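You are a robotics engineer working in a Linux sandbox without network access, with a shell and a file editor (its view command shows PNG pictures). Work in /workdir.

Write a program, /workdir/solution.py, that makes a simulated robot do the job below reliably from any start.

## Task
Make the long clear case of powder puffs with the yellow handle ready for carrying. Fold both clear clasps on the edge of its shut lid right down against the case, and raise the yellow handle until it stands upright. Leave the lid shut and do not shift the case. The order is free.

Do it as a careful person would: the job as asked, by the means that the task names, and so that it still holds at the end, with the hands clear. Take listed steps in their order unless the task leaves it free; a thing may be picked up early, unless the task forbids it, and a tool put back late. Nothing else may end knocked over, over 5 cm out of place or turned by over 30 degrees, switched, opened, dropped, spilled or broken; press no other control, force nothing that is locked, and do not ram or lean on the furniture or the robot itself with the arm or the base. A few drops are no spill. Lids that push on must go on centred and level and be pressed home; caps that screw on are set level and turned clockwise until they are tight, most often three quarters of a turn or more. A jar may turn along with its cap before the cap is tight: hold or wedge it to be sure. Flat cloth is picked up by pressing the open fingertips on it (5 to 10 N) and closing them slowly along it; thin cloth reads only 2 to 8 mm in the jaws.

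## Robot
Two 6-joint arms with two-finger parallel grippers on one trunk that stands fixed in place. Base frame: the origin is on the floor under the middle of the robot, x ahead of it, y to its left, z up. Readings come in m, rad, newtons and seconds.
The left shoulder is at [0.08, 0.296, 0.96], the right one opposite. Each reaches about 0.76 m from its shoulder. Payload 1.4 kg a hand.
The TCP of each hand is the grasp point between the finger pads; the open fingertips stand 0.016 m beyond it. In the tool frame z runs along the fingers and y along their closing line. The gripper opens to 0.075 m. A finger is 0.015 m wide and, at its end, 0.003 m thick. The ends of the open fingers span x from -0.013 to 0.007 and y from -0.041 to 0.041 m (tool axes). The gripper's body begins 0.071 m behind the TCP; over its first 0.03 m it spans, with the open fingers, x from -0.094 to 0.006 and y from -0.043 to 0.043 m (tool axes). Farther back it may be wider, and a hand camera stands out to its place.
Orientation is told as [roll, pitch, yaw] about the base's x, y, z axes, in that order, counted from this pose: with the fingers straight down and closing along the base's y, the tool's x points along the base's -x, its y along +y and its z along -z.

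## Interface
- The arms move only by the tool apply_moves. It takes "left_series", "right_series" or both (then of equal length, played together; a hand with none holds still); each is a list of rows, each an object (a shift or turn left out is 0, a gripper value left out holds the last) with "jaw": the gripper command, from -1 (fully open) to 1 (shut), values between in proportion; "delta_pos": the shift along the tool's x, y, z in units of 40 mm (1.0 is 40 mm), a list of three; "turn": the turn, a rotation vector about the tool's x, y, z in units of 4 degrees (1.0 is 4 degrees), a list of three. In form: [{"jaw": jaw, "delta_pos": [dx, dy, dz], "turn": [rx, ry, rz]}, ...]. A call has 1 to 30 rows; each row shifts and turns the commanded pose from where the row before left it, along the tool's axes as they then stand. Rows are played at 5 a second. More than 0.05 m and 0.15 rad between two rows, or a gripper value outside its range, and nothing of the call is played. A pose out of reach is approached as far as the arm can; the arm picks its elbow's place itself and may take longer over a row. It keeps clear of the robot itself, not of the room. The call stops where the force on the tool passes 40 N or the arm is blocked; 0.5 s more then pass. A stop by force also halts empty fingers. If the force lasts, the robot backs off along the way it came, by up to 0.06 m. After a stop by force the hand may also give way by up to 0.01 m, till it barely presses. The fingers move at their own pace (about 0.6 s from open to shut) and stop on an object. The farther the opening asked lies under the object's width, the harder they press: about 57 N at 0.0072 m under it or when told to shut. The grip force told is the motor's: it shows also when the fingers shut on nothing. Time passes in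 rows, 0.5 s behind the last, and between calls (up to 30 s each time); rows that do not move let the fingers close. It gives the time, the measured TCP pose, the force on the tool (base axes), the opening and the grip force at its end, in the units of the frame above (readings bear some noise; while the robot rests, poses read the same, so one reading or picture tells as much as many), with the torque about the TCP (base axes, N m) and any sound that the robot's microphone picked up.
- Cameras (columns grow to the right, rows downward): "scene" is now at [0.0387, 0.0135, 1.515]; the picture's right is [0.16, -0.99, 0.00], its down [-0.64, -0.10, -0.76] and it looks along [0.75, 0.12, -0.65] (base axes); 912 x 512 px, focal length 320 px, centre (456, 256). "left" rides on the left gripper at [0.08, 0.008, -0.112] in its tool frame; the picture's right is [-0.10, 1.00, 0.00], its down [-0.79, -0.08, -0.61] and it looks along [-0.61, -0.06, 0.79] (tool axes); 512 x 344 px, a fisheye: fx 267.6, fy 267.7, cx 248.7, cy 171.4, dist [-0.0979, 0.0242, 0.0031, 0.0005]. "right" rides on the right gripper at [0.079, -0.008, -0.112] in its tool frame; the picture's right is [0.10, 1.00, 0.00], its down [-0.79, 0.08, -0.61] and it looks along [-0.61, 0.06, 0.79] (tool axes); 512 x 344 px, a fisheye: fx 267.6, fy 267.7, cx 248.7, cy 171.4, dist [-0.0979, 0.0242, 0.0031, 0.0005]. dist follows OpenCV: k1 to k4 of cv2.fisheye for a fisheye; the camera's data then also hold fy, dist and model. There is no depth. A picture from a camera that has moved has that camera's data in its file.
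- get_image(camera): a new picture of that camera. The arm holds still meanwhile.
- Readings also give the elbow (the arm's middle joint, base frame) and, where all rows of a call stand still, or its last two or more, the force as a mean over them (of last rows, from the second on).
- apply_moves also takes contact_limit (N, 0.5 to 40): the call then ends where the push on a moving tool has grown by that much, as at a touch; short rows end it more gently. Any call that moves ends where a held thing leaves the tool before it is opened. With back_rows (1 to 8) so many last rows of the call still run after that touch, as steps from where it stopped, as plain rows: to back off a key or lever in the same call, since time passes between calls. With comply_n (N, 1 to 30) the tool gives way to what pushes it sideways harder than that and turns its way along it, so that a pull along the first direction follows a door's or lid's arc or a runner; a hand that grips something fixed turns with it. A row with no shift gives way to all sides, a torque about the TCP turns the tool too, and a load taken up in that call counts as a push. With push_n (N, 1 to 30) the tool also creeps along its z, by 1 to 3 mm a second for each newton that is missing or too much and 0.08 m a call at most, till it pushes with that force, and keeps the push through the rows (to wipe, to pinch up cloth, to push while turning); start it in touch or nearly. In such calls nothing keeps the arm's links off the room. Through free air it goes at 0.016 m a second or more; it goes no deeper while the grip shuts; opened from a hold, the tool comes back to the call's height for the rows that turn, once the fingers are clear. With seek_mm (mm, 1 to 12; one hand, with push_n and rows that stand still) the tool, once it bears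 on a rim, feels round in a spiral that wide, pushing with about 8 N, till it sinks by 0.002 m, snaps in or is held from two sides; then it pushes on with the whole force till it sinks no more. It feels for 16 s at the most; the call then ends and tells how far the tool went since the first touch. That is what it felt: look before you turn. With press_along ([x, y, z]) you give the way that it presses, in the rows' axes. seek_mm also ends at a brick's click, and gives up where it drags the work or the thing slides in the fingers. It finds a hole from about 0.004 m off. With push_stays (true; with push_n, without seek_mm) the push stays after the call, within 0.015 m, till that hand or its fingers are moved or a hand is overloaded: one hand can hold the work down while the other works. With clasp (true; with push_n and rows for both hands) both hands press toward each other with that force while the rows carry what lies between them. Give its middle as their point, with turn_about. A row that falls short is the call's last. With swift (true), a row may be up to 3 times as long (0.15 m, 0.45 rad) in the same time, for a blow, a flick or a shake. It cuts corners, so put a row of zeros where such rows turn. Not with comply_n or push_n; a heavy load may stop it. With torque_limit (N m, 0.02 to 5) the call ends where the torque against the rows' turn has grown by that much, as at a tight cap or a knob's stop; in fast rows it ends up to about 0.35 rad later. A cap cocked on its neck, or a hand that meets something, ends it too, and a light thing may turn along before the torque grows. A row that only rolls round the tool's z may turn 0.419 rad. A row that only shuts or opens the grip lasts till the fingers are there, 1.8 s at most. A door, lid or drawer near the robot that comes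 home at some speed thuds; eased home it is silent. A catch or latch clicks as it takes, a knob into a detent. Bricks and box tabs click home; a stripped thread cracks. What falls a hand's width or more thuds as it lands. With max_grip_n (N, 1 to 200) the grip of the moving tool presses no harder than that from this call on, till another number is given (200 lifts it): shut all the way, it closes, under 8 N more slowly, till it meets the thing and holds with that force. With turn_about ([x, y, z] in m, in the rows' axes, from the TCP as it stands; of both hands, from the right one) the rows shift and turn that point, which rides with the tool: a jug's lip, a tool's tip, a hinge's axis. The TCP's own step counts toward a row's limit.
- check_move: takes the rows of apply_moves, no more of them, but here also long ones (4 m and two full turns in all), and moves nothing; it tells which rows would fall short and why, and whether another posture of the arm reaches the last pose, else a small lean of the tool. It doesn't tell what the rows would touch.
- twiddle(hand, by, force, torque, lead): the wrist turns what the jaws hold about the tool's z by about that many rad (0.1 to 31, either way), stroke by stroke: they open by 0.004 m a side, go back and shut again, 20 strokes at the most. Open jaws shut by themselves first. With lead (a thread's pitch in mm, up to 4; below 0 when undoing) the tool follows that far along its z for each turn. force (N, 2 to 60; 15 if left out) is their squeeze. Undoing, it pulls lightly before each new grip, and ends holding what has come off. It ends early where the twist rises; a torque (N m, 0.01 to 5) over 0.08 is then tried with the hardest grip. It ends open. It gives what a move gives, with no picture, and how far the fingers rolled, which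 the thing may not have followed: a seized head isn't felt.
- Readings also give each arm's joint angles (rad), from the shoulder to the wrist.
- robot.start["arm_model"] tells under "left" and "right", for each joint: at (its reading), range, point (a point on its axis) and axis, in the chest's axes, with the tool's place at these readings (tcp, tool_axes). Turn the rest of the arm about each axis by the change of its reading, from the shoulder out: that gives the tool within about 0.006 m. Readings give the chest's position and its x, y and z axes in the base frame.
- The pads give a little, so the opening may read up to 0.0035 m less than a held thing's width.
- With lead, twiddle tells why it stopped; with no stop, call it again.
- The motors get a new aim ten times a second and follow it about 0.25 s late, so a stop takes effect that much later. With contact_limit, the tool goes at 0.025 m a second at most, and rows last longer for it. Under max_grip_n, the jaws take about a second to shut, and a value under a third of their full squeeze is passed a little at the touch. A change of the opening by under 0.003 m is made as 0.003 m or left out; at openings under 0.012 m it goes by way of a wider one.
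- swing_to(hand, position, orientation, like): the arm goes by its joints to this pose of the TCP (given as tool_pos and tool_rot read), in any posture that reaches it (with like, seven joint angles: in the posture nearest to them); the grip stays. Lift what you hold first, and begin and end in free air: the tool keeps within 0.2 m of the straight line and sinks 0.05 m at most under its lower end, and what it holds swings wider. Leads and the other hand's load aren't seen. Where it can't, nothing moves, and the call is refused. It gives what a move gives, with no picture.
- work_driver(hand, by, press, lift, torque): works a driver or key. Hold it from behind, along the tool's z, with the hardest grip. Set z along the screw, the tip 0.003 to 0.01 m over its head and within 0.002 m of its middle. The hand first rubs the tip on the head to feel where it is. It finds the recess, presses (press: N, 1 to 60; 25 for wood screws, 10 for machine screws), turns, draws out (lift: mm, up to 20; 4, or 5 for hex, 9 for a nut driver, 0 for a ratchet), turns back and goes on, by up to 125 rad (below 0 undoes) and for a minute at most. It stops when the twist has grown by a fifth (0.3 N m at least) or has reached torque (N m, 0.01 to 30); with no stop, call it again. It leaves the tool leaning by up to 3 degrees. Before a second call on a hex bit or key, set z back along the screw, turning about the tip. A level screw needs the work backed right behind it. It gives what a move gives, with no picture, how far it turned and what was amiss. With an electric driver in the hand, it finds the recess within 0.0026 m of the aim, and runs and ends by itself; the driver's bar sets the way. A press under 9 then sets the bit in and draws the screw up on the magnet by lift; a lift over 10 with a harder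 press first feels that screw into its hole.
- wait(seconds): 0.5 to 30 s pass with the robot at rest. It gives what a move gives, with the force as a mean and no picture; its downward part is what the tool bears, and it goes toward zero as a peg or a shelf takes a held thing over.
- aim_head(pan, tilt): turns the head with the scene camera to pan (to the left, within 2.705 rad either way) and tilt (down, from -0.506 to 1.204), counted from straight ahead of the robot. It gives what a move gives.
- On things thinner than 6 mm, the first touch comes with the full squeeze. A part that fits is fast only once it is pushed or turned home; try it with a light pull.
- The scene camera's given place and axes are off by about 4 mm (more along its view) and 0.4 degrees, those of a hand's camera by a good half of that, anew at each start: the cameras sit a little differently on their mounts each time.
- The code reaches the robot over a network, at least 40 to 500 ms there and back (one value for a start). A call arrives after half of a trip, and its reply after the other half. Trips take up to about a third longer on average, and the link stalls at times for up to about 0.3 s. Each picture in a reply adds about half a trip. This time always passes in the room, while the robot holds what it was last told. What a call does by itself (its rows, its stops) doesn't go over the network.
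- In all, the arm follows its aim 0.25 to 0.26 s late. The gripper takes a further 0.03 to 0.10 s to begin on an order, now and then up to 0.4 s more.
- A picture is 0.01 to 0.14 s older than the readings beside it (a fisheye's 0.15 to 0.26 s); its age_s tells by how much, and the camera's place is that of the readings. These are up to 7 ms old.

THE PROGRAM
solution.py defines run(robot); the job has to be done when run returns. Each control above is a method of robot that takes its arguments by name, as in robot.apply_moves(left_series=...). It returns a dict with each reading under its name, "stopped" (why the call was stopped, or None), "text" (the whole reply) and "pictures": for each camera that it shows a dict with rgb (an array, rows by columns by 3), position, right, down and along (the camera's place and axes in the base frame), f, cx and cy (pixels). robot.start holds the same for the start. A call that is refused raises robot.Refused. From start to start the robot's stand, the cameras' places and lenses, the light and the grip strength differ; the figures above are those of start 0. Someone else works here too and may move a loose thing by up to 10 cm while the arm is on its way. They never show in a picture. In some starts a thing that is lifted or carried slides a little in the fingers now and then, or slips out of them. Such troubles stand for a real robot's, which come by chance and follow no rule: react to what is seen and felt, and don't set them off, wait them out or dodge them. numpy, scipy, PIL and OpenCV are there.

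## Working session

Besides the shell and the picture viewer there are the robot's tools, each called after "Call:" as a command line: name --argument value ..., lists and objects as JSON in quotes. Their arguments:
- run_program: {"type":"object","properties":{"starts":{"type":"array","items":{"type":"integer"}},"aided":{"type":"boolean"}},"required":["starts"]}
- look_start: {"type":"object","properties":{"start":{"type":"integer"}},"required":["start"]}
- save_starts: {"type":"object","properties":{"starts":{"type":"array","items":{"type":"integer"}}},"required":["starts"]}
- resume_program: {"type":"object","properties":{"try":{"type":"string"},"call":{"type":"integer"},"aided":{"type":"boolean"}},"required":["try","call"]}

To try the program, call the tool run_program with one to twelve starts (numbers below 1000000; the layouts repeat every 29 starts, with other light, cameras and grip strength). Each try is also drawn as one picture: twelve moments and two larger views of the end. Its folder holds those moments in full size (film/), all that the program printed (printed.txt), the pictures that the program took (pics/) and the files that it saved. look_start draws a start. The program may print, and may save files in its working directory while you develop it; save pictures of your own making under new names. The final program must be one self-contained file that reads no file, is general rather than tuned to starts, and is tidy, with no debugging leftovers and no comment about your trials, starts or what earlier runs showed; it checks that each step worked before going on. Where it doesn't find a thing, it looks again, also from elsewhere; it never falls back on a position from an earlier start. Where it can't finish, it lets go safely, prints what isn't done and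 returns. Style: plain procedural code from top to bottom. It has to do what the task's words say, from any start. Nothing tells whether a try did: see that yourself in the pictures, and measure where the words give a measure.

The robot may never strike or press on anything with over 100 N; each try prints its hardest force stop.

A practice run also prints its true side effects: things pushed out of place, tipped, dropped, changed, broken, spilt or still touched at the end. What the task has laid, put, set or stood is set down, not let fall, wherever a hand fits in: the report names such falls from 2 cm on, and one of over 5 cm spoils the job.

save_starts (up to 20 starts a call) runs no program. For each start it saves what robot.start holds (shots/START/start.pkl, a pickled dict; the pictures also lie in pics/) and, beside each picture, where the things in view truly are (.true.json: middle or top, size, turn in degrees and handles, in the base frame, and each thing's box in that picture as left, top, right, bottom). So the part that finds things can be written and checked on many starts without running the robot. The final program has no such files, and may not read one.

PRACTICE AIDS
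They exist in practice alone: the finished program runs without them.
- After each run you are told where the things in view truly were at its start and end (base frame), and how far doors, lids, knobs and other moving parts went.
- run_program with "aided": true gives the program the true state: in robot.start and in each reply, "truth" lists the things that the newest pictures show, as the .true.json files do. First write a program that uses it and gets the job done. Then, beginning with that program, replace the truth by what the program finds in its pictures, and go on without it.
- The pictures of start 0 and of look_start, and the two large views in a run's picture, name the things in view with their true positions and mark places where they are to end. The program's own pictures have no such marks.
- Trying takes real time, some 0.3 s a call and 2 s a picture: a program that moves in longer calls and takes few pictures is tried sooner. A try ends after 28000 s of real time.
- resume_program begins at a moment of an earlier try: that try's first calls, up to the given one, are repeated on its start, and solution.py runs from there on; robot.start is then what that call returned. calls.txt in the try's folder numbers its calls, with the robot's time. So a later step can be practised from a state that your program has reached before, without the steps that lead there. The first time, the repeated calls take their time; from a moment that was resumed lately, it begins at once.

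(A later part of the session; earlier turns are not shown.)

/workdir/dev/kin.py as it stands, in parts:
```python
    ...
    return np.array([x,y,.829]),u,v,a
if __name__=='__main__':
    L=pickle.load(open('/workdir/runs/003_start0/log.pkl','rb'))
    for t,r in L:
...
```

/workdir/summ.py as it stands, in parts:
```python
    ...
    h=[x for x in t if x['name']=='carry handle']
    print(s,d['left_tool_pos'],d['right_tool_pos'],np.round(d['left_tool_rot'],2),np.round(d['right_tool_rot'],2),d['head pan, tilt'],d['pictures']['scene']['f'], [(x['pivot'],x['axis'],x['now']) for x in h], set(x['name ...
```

Call:
run_program --starts '[1]' --aided true

```text
start 1: the program ran to its end; ended at 23 s after 33 calls; force stops 0; side effects: puff case was pushed out of place; puffa was pushed out of place; puffb was pushed out of place; puffc was pushed out of place; puffd was pushed out of place; puffa was pushed out of place; picture: runs/004_start1/film.png
truly, at the start (base frame, m): left clasp middle [0.42, 0.029, 0.817], turned to 74.8 degrees (shut 0.0, open 100.0); right clasp middle [0.524, -0.075, 0.817], turned to 74.8 degrees (shut 0.0, open 100.0); carry handle middle [0.537, 0.042, 0.829], turned to -0.0 degrees (shut 0.0, open 90.0); stained powder puff middle [0.425, 0.101, 0.779]; powder puff middle [0.433, 0.093, 0.778]; powder puff middle [0.443, 0.09, 0.779]; powder puff middle [0.449, 0.085, 0.78]; powder puff middle [0.457, 0.068, 0.777]; powder puff middle [0.466, 0.066, 0.776]; powder puff middle [0.472, 0.061, 0.78]; powder puff middle [0.475, 0.051, 0.777]; powder puff middle [0.49, 0.048, 0.778]; puff case lid middle [0.516, 0.021, 0.822], turned to -0.0 degrees (shut 0.0, open 184.0); powder puff middle [0.49, 0.036,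 0.777]; powder puff middle [0.508, 0.033, 0.779]; powder puff middle [0.508, 0.021, 0.777]
truly, at the end (base frame, m): left clasp middle [0.497, 0.044, 0.817], turned to 74.8 degrees (shut 0.0, open 100.0); right clasp middle [0.574, -0.082, 0.817], turned to 74.8 degrees (shut 0.0, open 100.0); carry handle middle [0.614, 0.029, 0.829], turned to -0.0 degrees (shut 0.0, open 90.0); powder puff middle [0.539, 0.091, 0.78]; powder puff middle [0.525, 0.102, 0.778]; powder puff middle [0.534, 0.098, 0.779]; powder puff middle [0.542, 0.073, 0.777]; stained powder puff middle [0.521, 0.111, 0.779]; powder puff middle [0.556, 0.062, 0.78]; powder puff middle [0.551, 0.069, 0.776]; powder puff middle [0.556, 0.052, 0.777]; powder puff middle [0.57, 0.046, 0.778]; powder puff middle [0.567, 0.034, 0.777]; puff case lid middle [0.589, 0.013, 0.822], turned to -0.0 degrees (shut 0.0, open 184.0); powder puff middle [0.582, 0.025, 0.779]; powder puff middle [0.581, 0.015, 0.777]
truly, parts that move: left clasp turns from 0 (shut) to 100 (open) degrees: 74.8 at the start, 74.8 to 74.8 on the way, 74.8 at the end; right clasp turns from 0 (shut) to 100 (open) degrees: 74.8 at the start, 74.8 to 74.8 on the way, 74.8 at the end; carry handle turns from 0 (shut) to 90 (open) degrees: -0 at the start, -0 to -0 on the way, -0 at the end; puff case lid turns from 0 (shut) to 184 (open) degrees: -0 at the start, -0 to -0 on the way, -0 at the end
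a 2.2 None err [-0.0013 -0.0036  0.0018] [-0.4524  0.2457 -0.7957] [-6.3, -4.2, -2.7] [0.55, 0.424, 0.0, 1.541, 0.67, 1.464, -0.194] [] []
b 4.0 None err [-0.0036 -0.0049  0.002 ] [-0.3481  0.3486 -0.0801] [-5.9, -4.5, -0.4] [0.571, 0.618, 0.0, 1.487, 0.531, 1.466, -0.187] [] []
c 5.7 None err [0.0019 0.0001 0.0052] [ 0.1653 -0.4568  0.2233] [-0.4, -0.8, 1.5] [0.735, 0.623, 0.0, 1.573, 0.503, 1.55, -0.051] [] []
d 7.6 None err [ 0.0007  0.0006 -0.0044] [-0.6996  0.4667  0.0455] [4.7, 4.3, -1.8] [0.728, 0.433, 0.0, 2.129, -0.19, 1.532, -0.044] [] []
e 9.9 None err [-0.0005 -0.001   0.0042] [ 0.1443 -0.3309 -0.3056] [-8.9, -4.9, -0.5] [0.588, 0.737, 0.0, 1.398, 0.312, 1.449, -0.15] [] []
f 12.2 None err [ 0.0038  0.0024 -0.0019] [ 0.0786 -0.359  -0.1379] [3.9, 3.9, 0.5] [0.517, 0.248, 0.0, 1.881, 0.499, 1.44, -0.234] [] []
g 14.9 None err [ 0.0003 -0.0009  0.0044] [-0.2004 -0.4207  0.1533] [0.0, 0.2, 2.4] [0.424, 0.206, 0.0, 1.798, 0.719, 1.422, -0.326] [] []
h 16.9 None err [-0.0002 -0.0001  0.0026] [-0.1489 -0.1483 -0.2064] [-1.6, 1.6, 1.5] [0.614, 0.403, 0.0, 1.836, 0.468, 1.497, -0.157] [] []
i 18.6 None err [ 0.023  -0.0089  0.0309] [-1.978  -6.0091  0.9454] [-1.3, 0.3, 10.0] [0.597, 0.244, 0.0, 2.306, -0.29, 1.471, -0.145] [] []
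j 20.5 None err [ 0.0009 -0.0051  0.0077] [-0.9248 -1.313  -0.0907] [-7.3, 2.3, 2.7] [0.4, 0.464, 0.0, 1.911, -0.007, 1.295, -0.278] [] []
k 22.2 None err [-0.0001 -0.0016  0.0044] [-0.5853 -0.4416  0.2602] [-7.1, 3.5, -0.5] [0.461, 0.777, 0.0, 1.227, 0.709, 1.433, -0.29] [] []
```

```bash
cd /workdir; cat > dev/mont.py <<'E'
import pickle,sys,cv2,numpy as np
def mont(ims,cols,out):
    h=max(i.shape[0] for i in ims);w=max(i.shape[1] for i in ims)
    ims=[cv2.copyMakeBorder(i,0,h-i.shape[0],0,w-i.shape[1],cv2.BORDER_CONSTANT) for i in ims]
    while len(ims)%cols: ims.append(np.zeros_like(ims[0]))
    cv2.imwrite(out,np.vstack([np.hstack(ims[i:i+cols]) for i in range(0,len(ims),cols)]))
def lab(im,t):
    im=np.ascontiguousarray(im); cv2.putText(im,t,(5,18),0,.6,(0,255,0),1); return im
def bright(im):
    return np.clip(im.astype(float)*(220/np.percentile(im,99)),0,255).astype(np.uint8)
if __name__=='__main__':
    L=pickle.load(open(sys.argv[1]+'/log.pkl','rb'))
    ims=[]
    for t,r in L[1:]:
        for c,p in r.get('pictures',{}).items():
            if c!='scene': ims.append(lab(bright(p['rgb'][::-1,::-1,::-1]),t))
    mont(ims,3,'v/a.png')
E
python3 dev/mont.py runs/004_start1
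```

```text
(no output)
```

View /workdir/v/a.png

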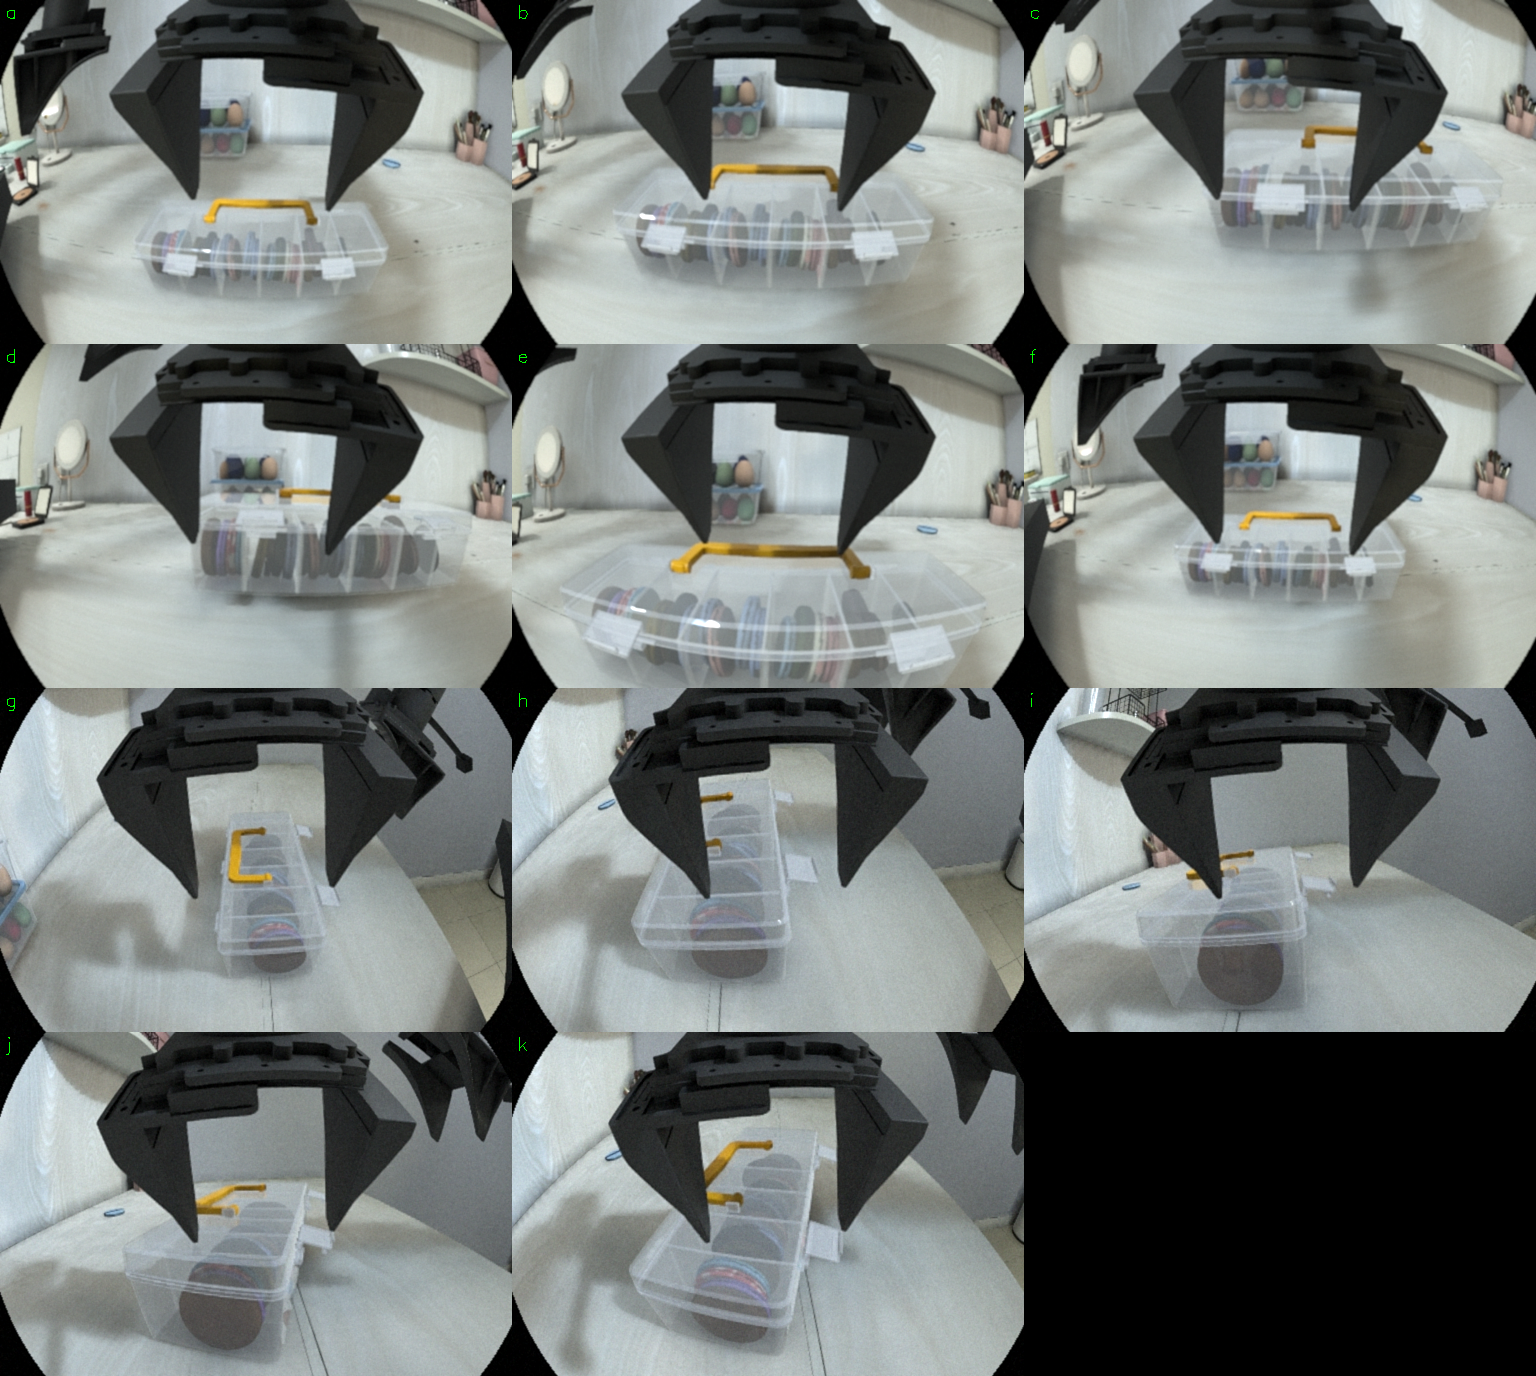

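```bash
cd /workdir; python3 - <<'E'
import sys; sys.path.insert(0,'dev')
from mont import *
L=dict(pickle.load(open('runs/004_start1/log.pkl','rb')))
for t,r in L.items():
    if t.endswith('_scene'):
        print(t,[(x['name'],x.get('pivot'),x.get('axis')) for x in r['truth'] if x['name'] in('carry handle',)])
def crop(t,c,x0,y0,w,h,f):
    im=bright(L[t]['pictures'][c]['rgb'][::-1,::-1,::-1])[y0:y0+h,x0:x0+w]
    return lab(cv2.resize(im,None,fx=f,fy=f,interpolation=cv2.INTER_CUBIC),t)
mont([crop('e','right',130,170,150,100,5),crop('e','right',340,240,150,100,5),crop('j','left',190,130,150,100,5),crop('k','left',190,130,150,100,5),crop('i','left',160,130,150,100,5),crop('d','right',190,130,150,100,5)],2,'v/a.png')
E
```

```text
a_scene [('carry handle', [0.516, 0.021, 0.829], [0.71, -0.71, 0.0])]
b_scene [('carry handle', [0.516, 0.021, 0.829], [0.71, -0.71, 0.0])]
c_scene [('carry handle', [0.516, 0.021, 0.829], [0.71, -0.71, 0.0])]
d_scene [('carry handle', [0.516, 0.021, 0.829], [0.71, -0.71, 0.0])]
e_scene [('carry handle', [0.516, 0.021, 0.829], [0.71, -0.71, 0.0])]
f_scene [('carry handle', [0.516, 0.021, 0.829], [0.71, -0.71, 0.0])]
g_scene [('carry handle', [0.516, 0.021, 0.829], [0.71, -0.71, 0.0])]
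h_scene [('carry handle', [0.516, 0.021, 0.829], [0.71, -0.71, 0.0])]
i_scene [('carry handle', [0.535, 0.011, 0.829], [0.7, -0.71, 0.0])]
j_scene [('carry handle', [0.589, 0.013, 0.829], [0.52, -0.85, 0.0])]
k_scene [('carry handle', [0.589, 0.013, 0.829], [0.52, -0.85, 0.0])]
```

View /workdir/v/a.png

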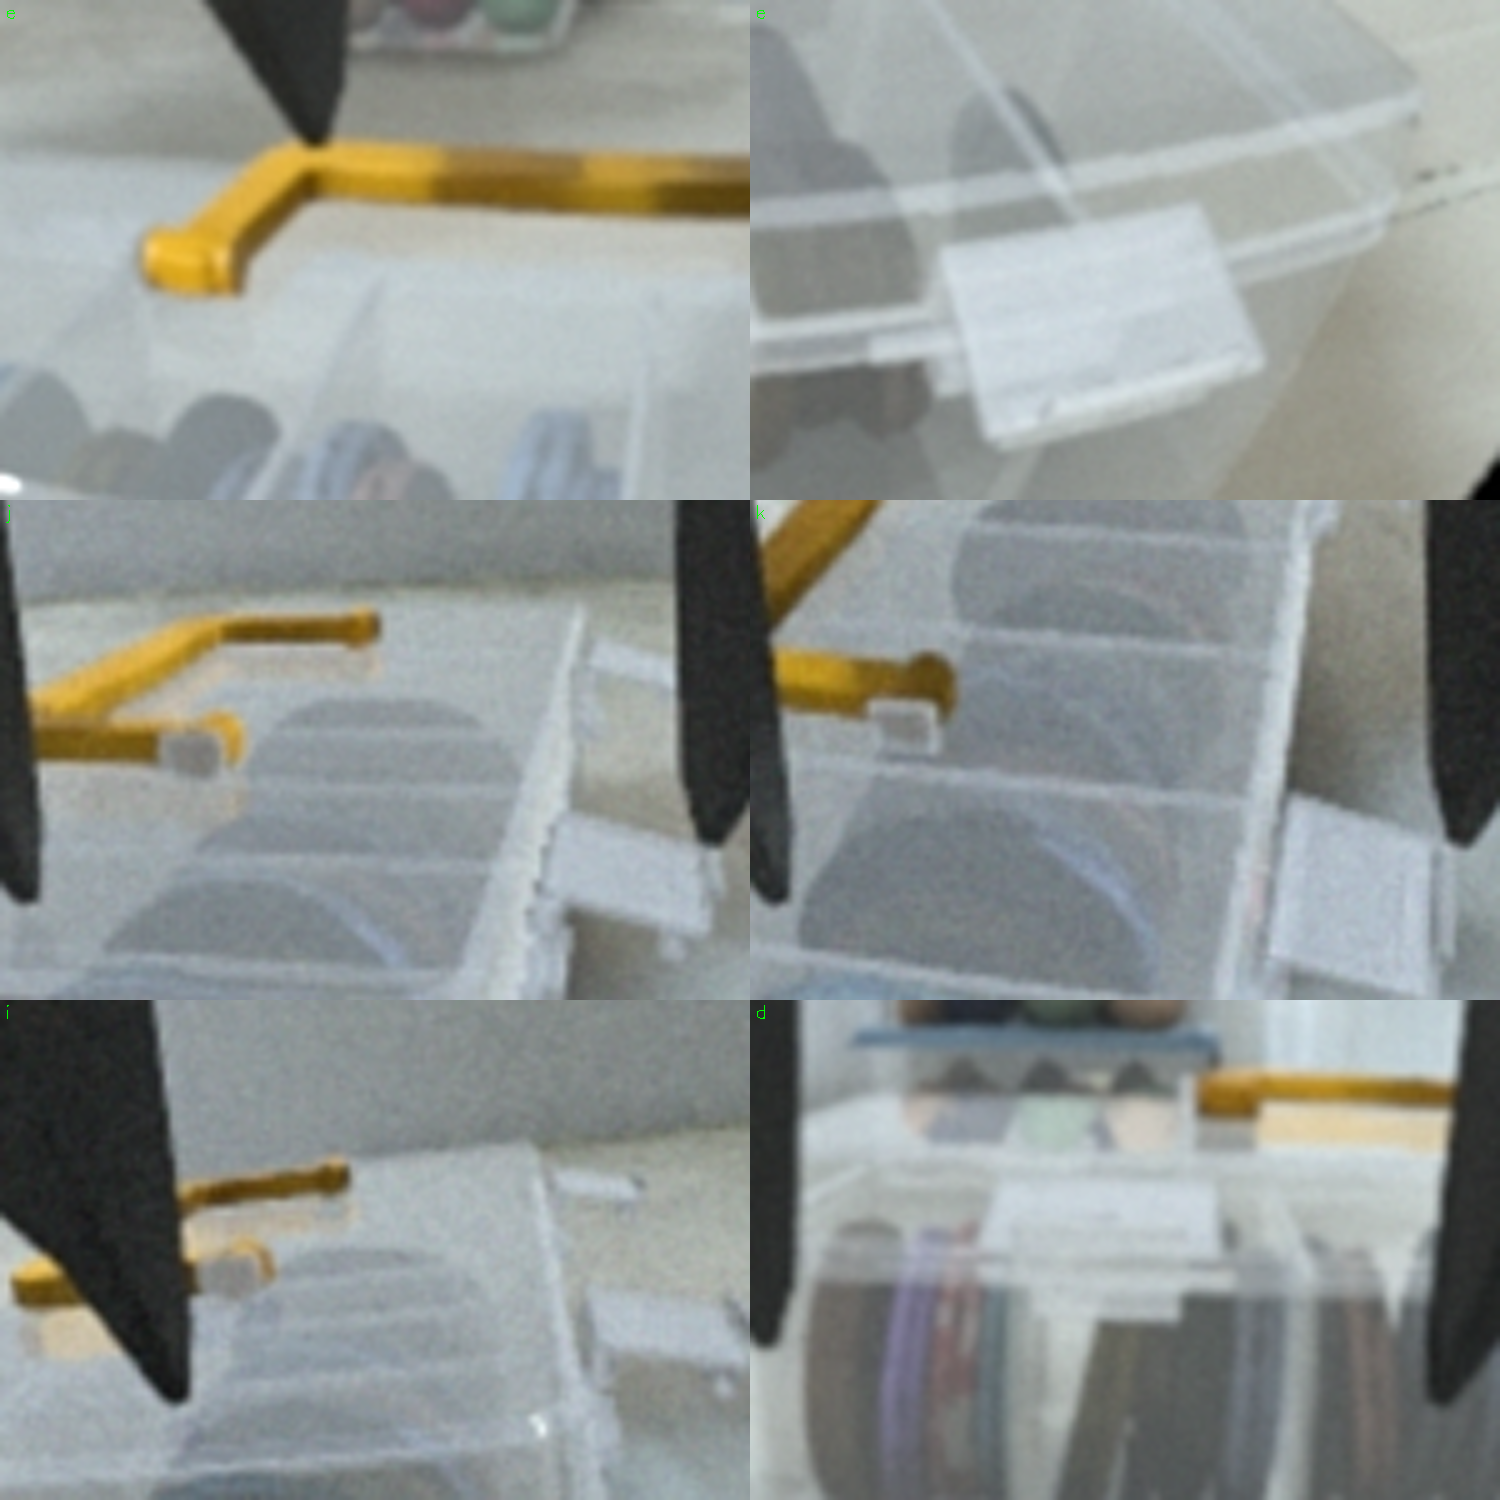

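```bash
cd /workdir; cat > dev/geo.py <<'E'
import numpy as np, cv2, pickle
from scipy.spatial.transform import Rotation as Rot
from mont import *
def cam_of(p): return np.array(p['position']), np.array([p['right'],p['down'],p['along']]).T
def proj_cam(p,X):
    if p.get('model')=='fisheye':
        r=np.hypot(X[...,0],X[...,1]); th=np.arctan2(r,X[...,2]); k=p['dist']
        d=th*(1+k[0]*th**2+k[1]*th**4+k[2]*th**6+k[3]*th**8)/np.maximum(r,1e-9)
        return np.stack([p['f']*d*X[...,0]+p['cx'],p['fy']*d*X[...,1]+p['cy']],-1)
    return np.stack([p['f']*X[...,0]/X[...,2]+p['cx'],p['f']*X[...,1]/X[...,2]+p['cy']],-1)
def proj(p,X,cam=None):
    c,R=cam or cam_of(p); return proj_cam(p,(np.asarray(X)-c)@R)
def case_frame(r):
    h=[x for x in r['truth'] if x['name']=='carry handle'][0]
    u=np.array(h['axis']);u/=np.linalg.norm(u);z=np.array([0,0,1.])
    return np.array(h['pivot']),np.array([u,np.cross(z,u),z]).T
def seg(a,b,n=20): return np.linspace(a,b,n)
def wire():
    W=[]
    def rect(a,b,z,v0=0): 
        P=[(-a,v0-b,z),(a,v0-b,z),(a,v0+b,z),(-a,v0+b,z)]
        return [seg(P[i],P[(i+1)%4]) for i in range(4)]
    W+=rect(.1335,.050,-.005)+rect(.1335,.050,-.020)+rect(.128,.046,-.079)
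    W+=[seg((-.05,0,0),(-.05,.036,0)),seg((.05,0,0),(.05,.036,0)),seg((-.05,.036,0),(.05,.036,0))]
    for s in(-1,1):
        W+=rect(.015,.010,-.011,-.063); 
        for w in W[-4:]: w[:,0]+=s*.074
    return W
def draw(p,W,c,F,cam=None,f=2,flip=True):
    im=cv2.resize(bright(p['rgb'][:,:,::-1]),None,fx=f,fy=f,interpolation=cv2.INTER_CUBIC)
    for w in W:
        q=(proj(p,c+w@F.T,cam)+.5)*f-.5
        cv2.polylines(im,[np.int32(q*16)],False,(0,0,255),1,cv2.LINE_AA,4)
    return im[::-1,::-1] if flip else im
E
cd dev; python3 - <<'E'
from geo import *
L=dict(pickle.load(open('../runs/004_start1/log.pkl','rb')))
c,F=case_frame(L['start'])
ims=[]
for t,h in zip('aefgh',['right']*3+['left']*2):
    ims.append(lab(draw(L[t]['pictures'][h],wire(),c,F,f=1.5),t))
im=draw(L['f_scene']['pictures']['scene'],wire(),c,F,f=5,flip=False)[1350:1866,1800:2568]
ims.append(im)
mont(ims,2,'../v/a.png')
E
```

```text
(no output)
```

View /workdir/v/a.png

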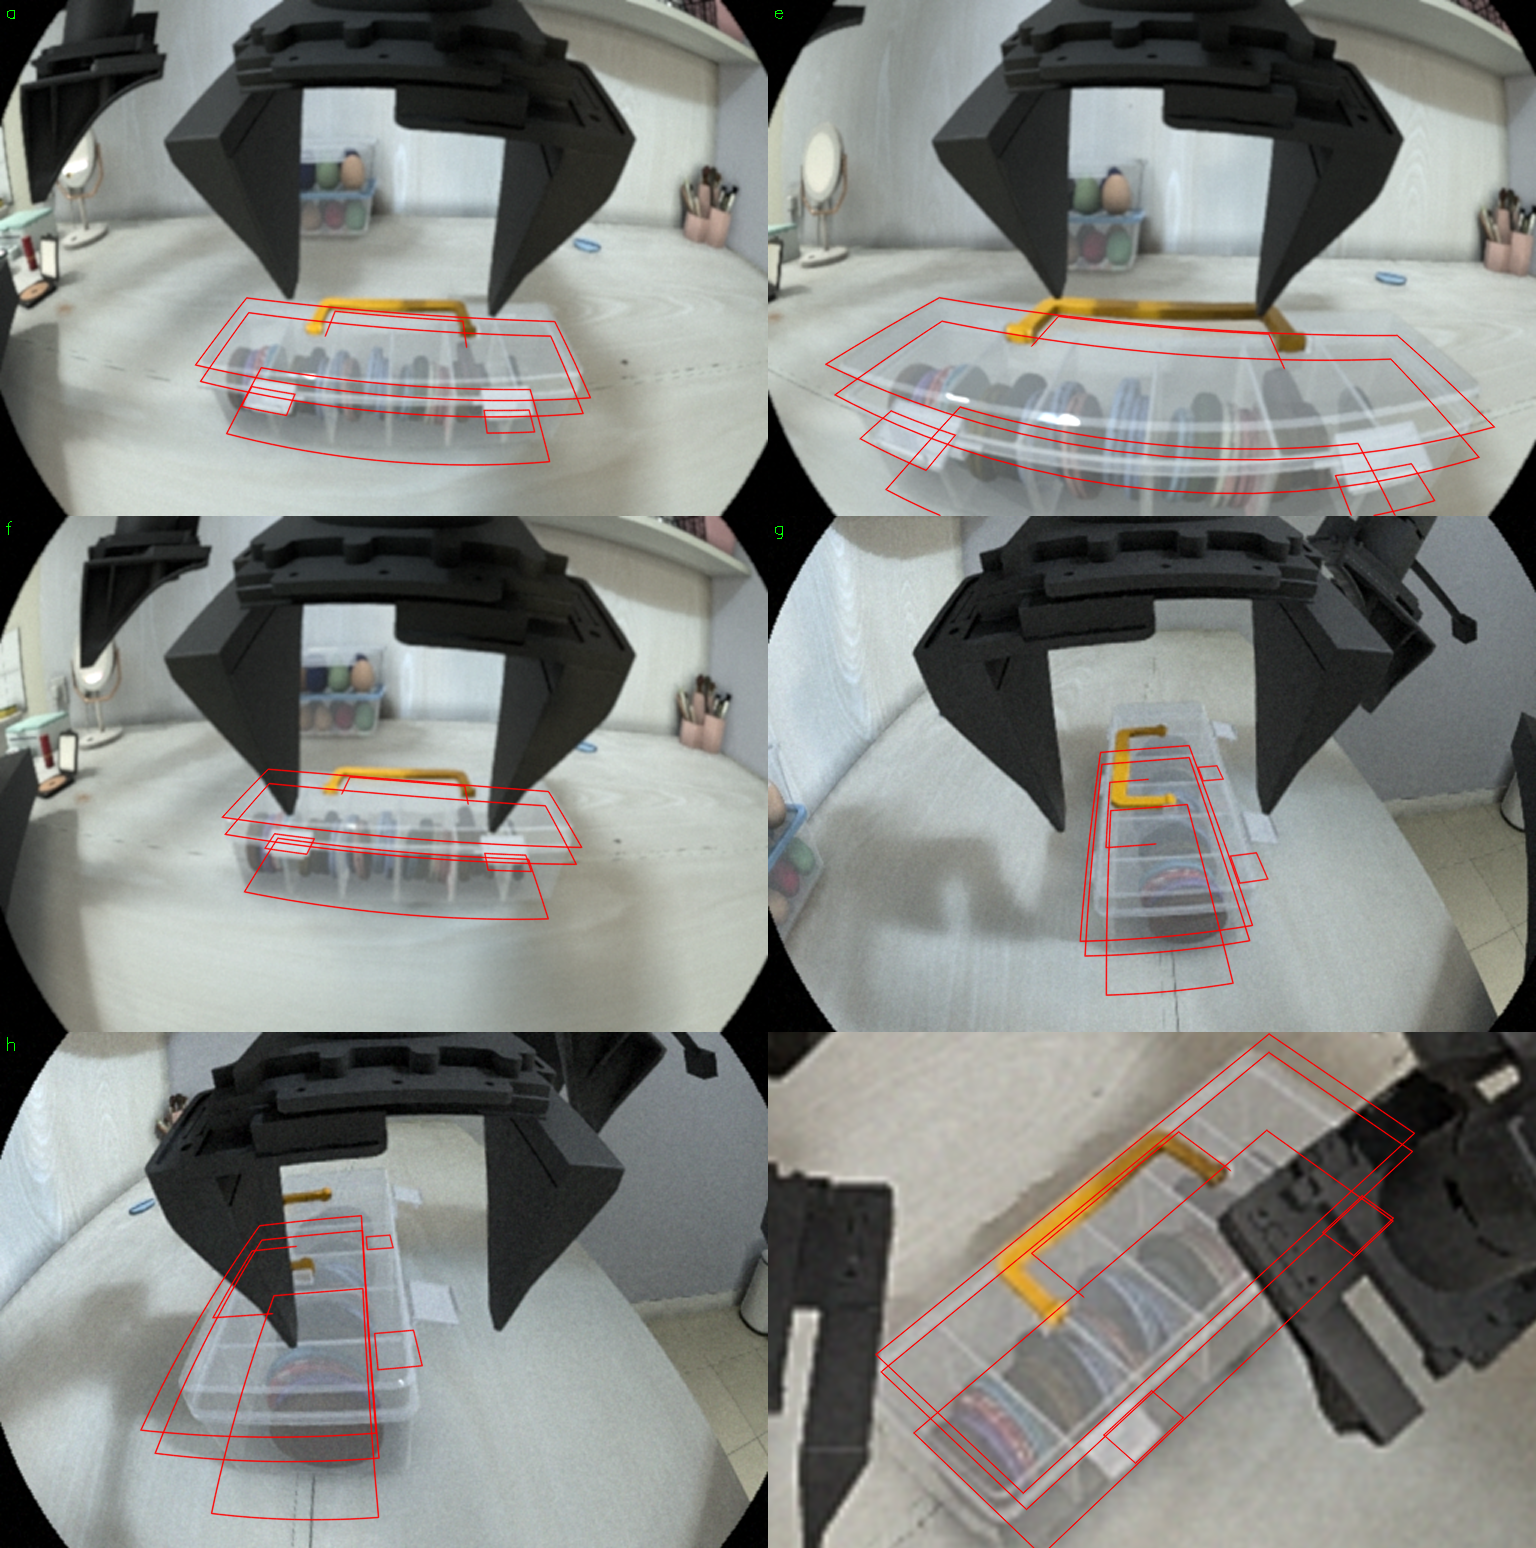

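```bash
cd /workdir/dev; cat >> mont.py <<'E'
def zoom(rgb,x0,y0,w,h,f,flip=True,st=10,gain=True):
    im=rgb[::-1,::-1,::-1] if flip else rgb[:,:,::-1]
    im=im[y0:y0+h,x0:x0+w].astype(float)
    if gain:
        lo,hi=np.percentile(im,[12,99.7]); im=(im-lo)/(hi-lo)*255
    im=cv2.resize(np.clip(im,0,255).astype(np.uint8),None,fx=f,fy=f,interpolation=cv2.INTER_CUBIC)
    for x in range(-(-x0//st)*st,x0+w,st):
        X=int((x-x0+.5)*f); cv2.line(im,(X,0),(X,8),(0,0,255),1)
        if x%(2*st)==0: cv2.putText(im,str(x),(X-12,20),0,.4,(0,0,255),1)
        for y in range(-(-y0//st)*st,y0+h,st): cv2.circle(im,(X,int((y-y0+.5)*f)),1,(0,0,255),-1)
    for y in range(-(-y0//st)*st,y0+h,st):
        if y%(2*st)==0: cv2.putText(im,str(y),(0,int((y-y0+.5)*f)+4),0,.4,(0,0,255),1)
    return im
E
python3 - <<'E'
from geo import *
L=dict(pickle.load(open('../runs/004_start1/log.pkl','rb')))
a=zoom(L['a']['pictures']['right']['rgb'],120,185,280,130,5)
b=zoom(L['g']['pictures']['left']['rgb'],205,110,140,190,5)
c=zoom(L['h']['pictures']['left']['rgb'],110,80,175,237,4)
cv2.imwrite('../v/a.png',np.vstack([a,np.hstack([b[:948],c])]))
E
```

```text
(no output)
```

View /workdir/v/a.png

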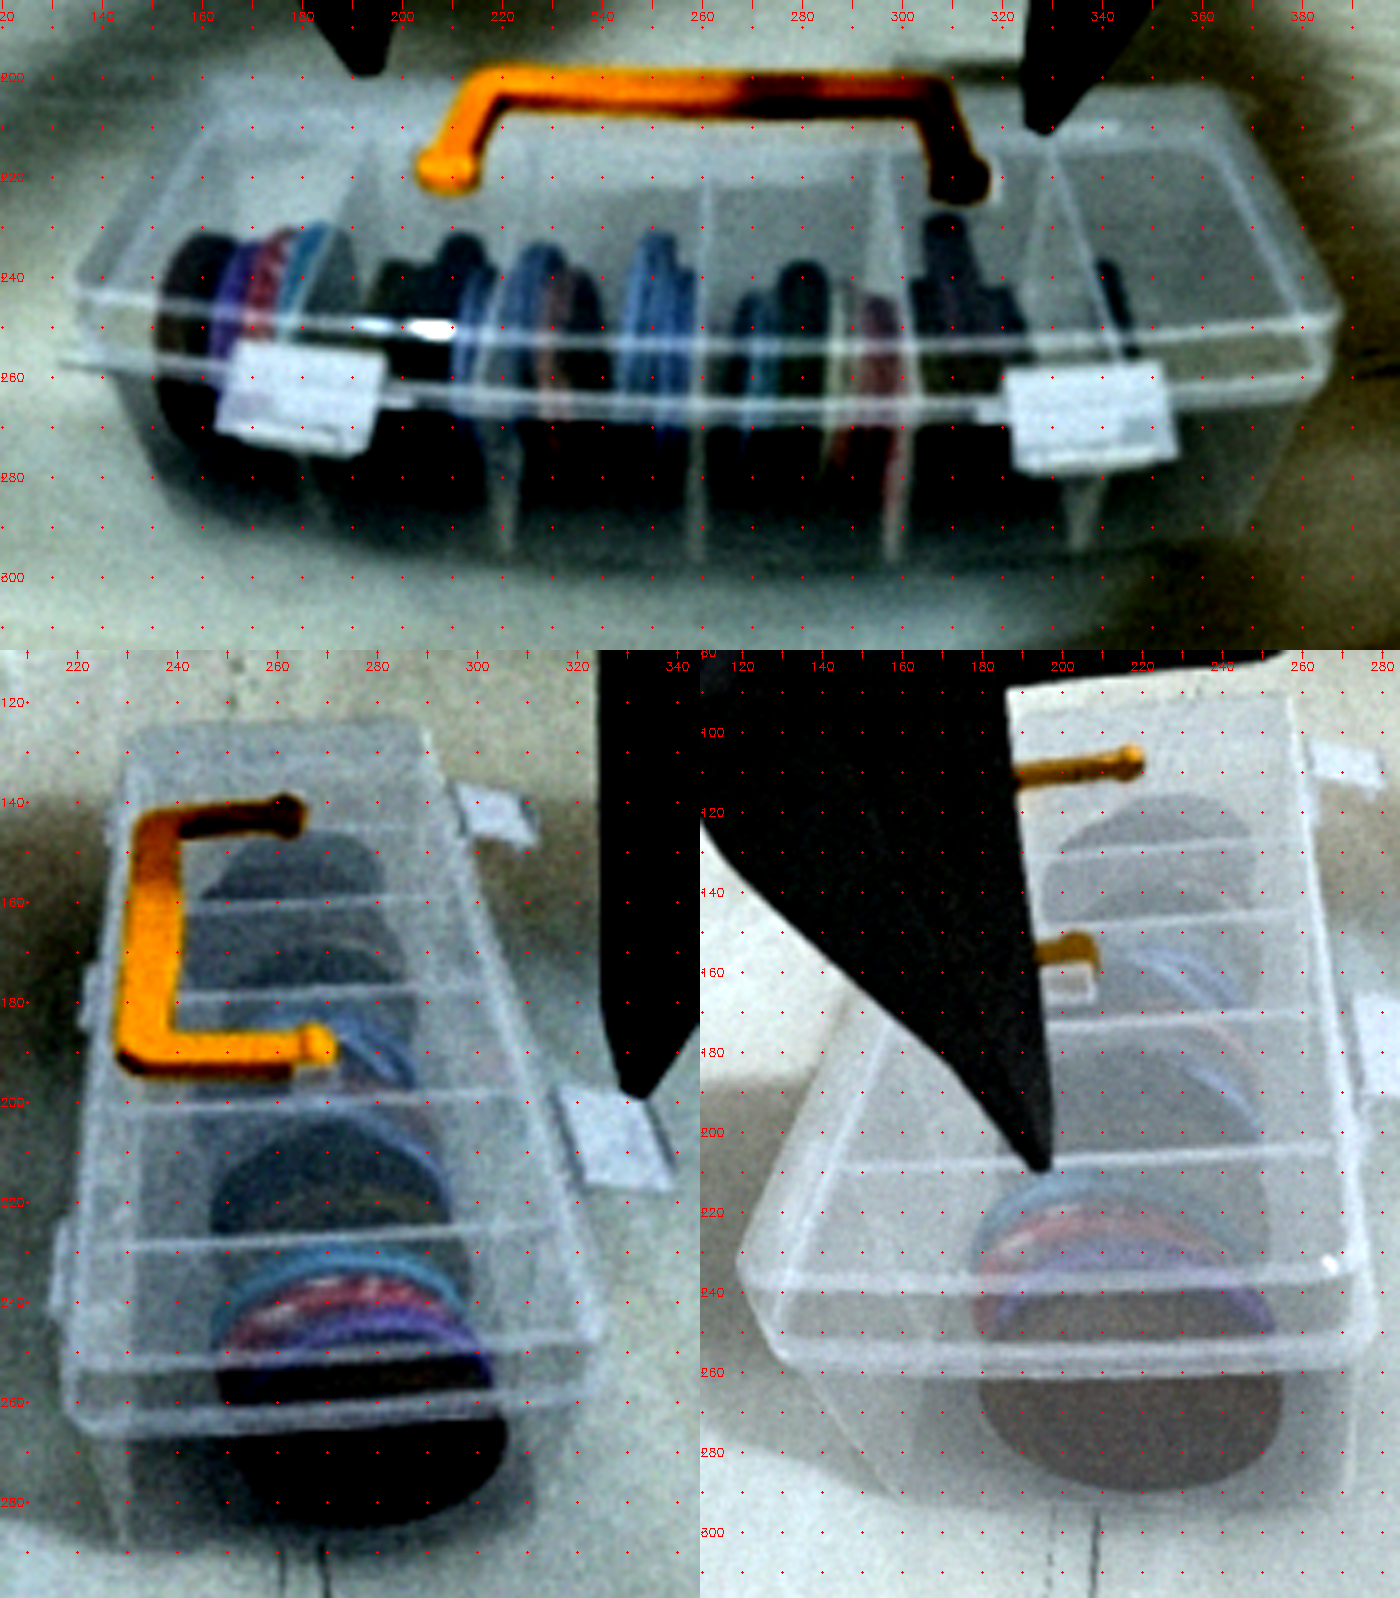

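```bash
cd /workdir/dev; cat > ba0.py <<'E'
from geo import *
from scipy.optimize import least_squares
np.set_printoptions(precision=4,suppress=True,linewidth=160)
L=dict(pickle.load(open('../runs/004_start1/log.pkl','rb')))
c,F=case_frame(L['start'])
names='ha hr cw cv0 cz0 cv1 cz1 la lb lz rz dv'.split()
x0=np.array([.055,.036,.015,-.054,-.008,-.075,-.014,.1335,.05,-.005,-.02,.044])
def pts(m):
    ha,hr,cw,cv0,cz0,cv1,cz1,la,lb,lz,rz,dv=m
    a=[((-ha,0,0),208.5,218.5),((ha,0,0),311.5,220.5),((-ha,hr,0),217.5,203),((ha,hr,0),305.5,204),
     ((-.074-cw,cv0,cz0),167,252.5),((-.074+cw,cv0,cz0),196.5,255),((-.074+cw,cv1,cz1),192.5,274.5),((-.074-cw,cv1,cz1),163,270),
     ((.074-cw,cv0,cz0),320,258),((.074+cw,cv0,cz0),350.5,257),((.074+cw,cv1,cz1),355,275),((.074-cw,cv1,cz1),322.5,278),
     ((-la,-lb,lz),134,243),((la,-lb,lz),388,248),((-la,lb,lz),163,200),((la,lb,lz),364,202),((0,-lb,lz),260,253.5),((0,-lb,rz),260,265.5),((-dv,-lb,rz),217,264),((dv,-lb,rz),302,265)]
    g=[((-ha,0,0),267.5,189),((ha,0,0),261.5,143),((-ha,hr,0),233.5,190),((ha,hr,0),236,145),
     ((-.074+cw,cv0,cz0),315,196.5),((-.074+cw,cv1,cz1),333,199),((-.074-cw,cv1,cz1),338.5,217),((-.074-cw,cv0,cz0),320.5,217),
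     ((.074+cw,cv0,cz0),295,136),((.074+cw,cv1,cz1),309,138),((.074-cw,cv1,cz1),312,149),((.074-cw,cv0,cz0),297.5,146),
     ((-la,-lb,lz),326,248.5),((-la,lb,lz),215.5,253),((la,lb,lz),231,125),((la,-lb,lz),289,123),((-la,0,rz),271,262.5)]
    return {'a':('right',a),'g':('left',g)}
def cam(t,h,d):
    p=L[t]['pictures'][h]; c0,R0=cam_of(p); tcp=np.array(L[t+'_move'][h+'_tool_pos'])
    Q=Rot.from_rotvec(d[3:]).as_matrix()
    return tcp+d[:3]+Q@(c0-tcp),Q@R0
def res(x):
    m=x[:12]; r=[]
    for i,(t,(h,P)) in enumerate(pts(m).items()):
        X=np.array([p[0] for p in P]); q=np.array([(511-p[1],343-p[2]) for p in P])
        r.append((proj(L[t]['pictures'][h],c+X@F.T,cam(t,h,x[12+6*i:18+6*i]))-q).ravel())
    return np.concatenate(r)
s=least_squares(res,np.r_[x0,np.zeros(12)],x_scale=.01)
print(dict(zip(names,s.x[:12].round(4))),np.sqrt(np.mean(s.fun**2)))
for i in range(2): d=s.x[12+6*i:18+6*i]; print(d[:3]@F,np.degrees(d[3:]@F))
print(s.fun.round(1))
E
python3 ba0.py
```

```text
{'ha': np.float64(0.0538), 'hr': np.float64(0.0353), 'cw': np.float64(0.0154), 'cv0': np.float64(-0.0525), 'cz0': np.float64(-0.009), 'cv1': np.float64(-0.0741), 'cz1': np.float64(-0.0137), 'la': np.float64(0.1326), 'lb': np.float64(0.048), 'lz': np.float64(-0.0065), 'rz': np.float64(-0.0223), 'dv': np.float64(0.0418)} 0.7097879042137237
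[ 0.0047 -0.0088 -0.0023] [-0.7084  2.9915 -2.2681]
[-0.0062  0.0082 -0.0134] [-1.4629  6.8972  2.4262]
[-2.5 -0.2  1.2  0.2  0.8  0.3 -1.2  0.1 -1.2 -0.  -0.8 -0.5 -0.6  0.4  0.2 -0.2 -0.4 -0.2 -0.5  0.6  0.1  0.1 -0.3  0.6  0.7 -0.2 -0.6 -0.2  0.8  0.2  0.2
 -0.4  1.6 -0.3  1.4 -0.1  0.6  0.4  0.6 -0.6  1.2 -0.9 -0.4  0.5  0.5 -1.  -0.6  1.6  0.3 -0.5  0.2 -0.2 -1.3 -1.1 -0.1  0.7  0.1 -0.1  0.7 -0.7 -0.4  0.8
 -0.6  0.4  0.4  1.  -0.3  0.1 -0.2 -0.3  0.6 -0.6 -0.2  0.3]
```

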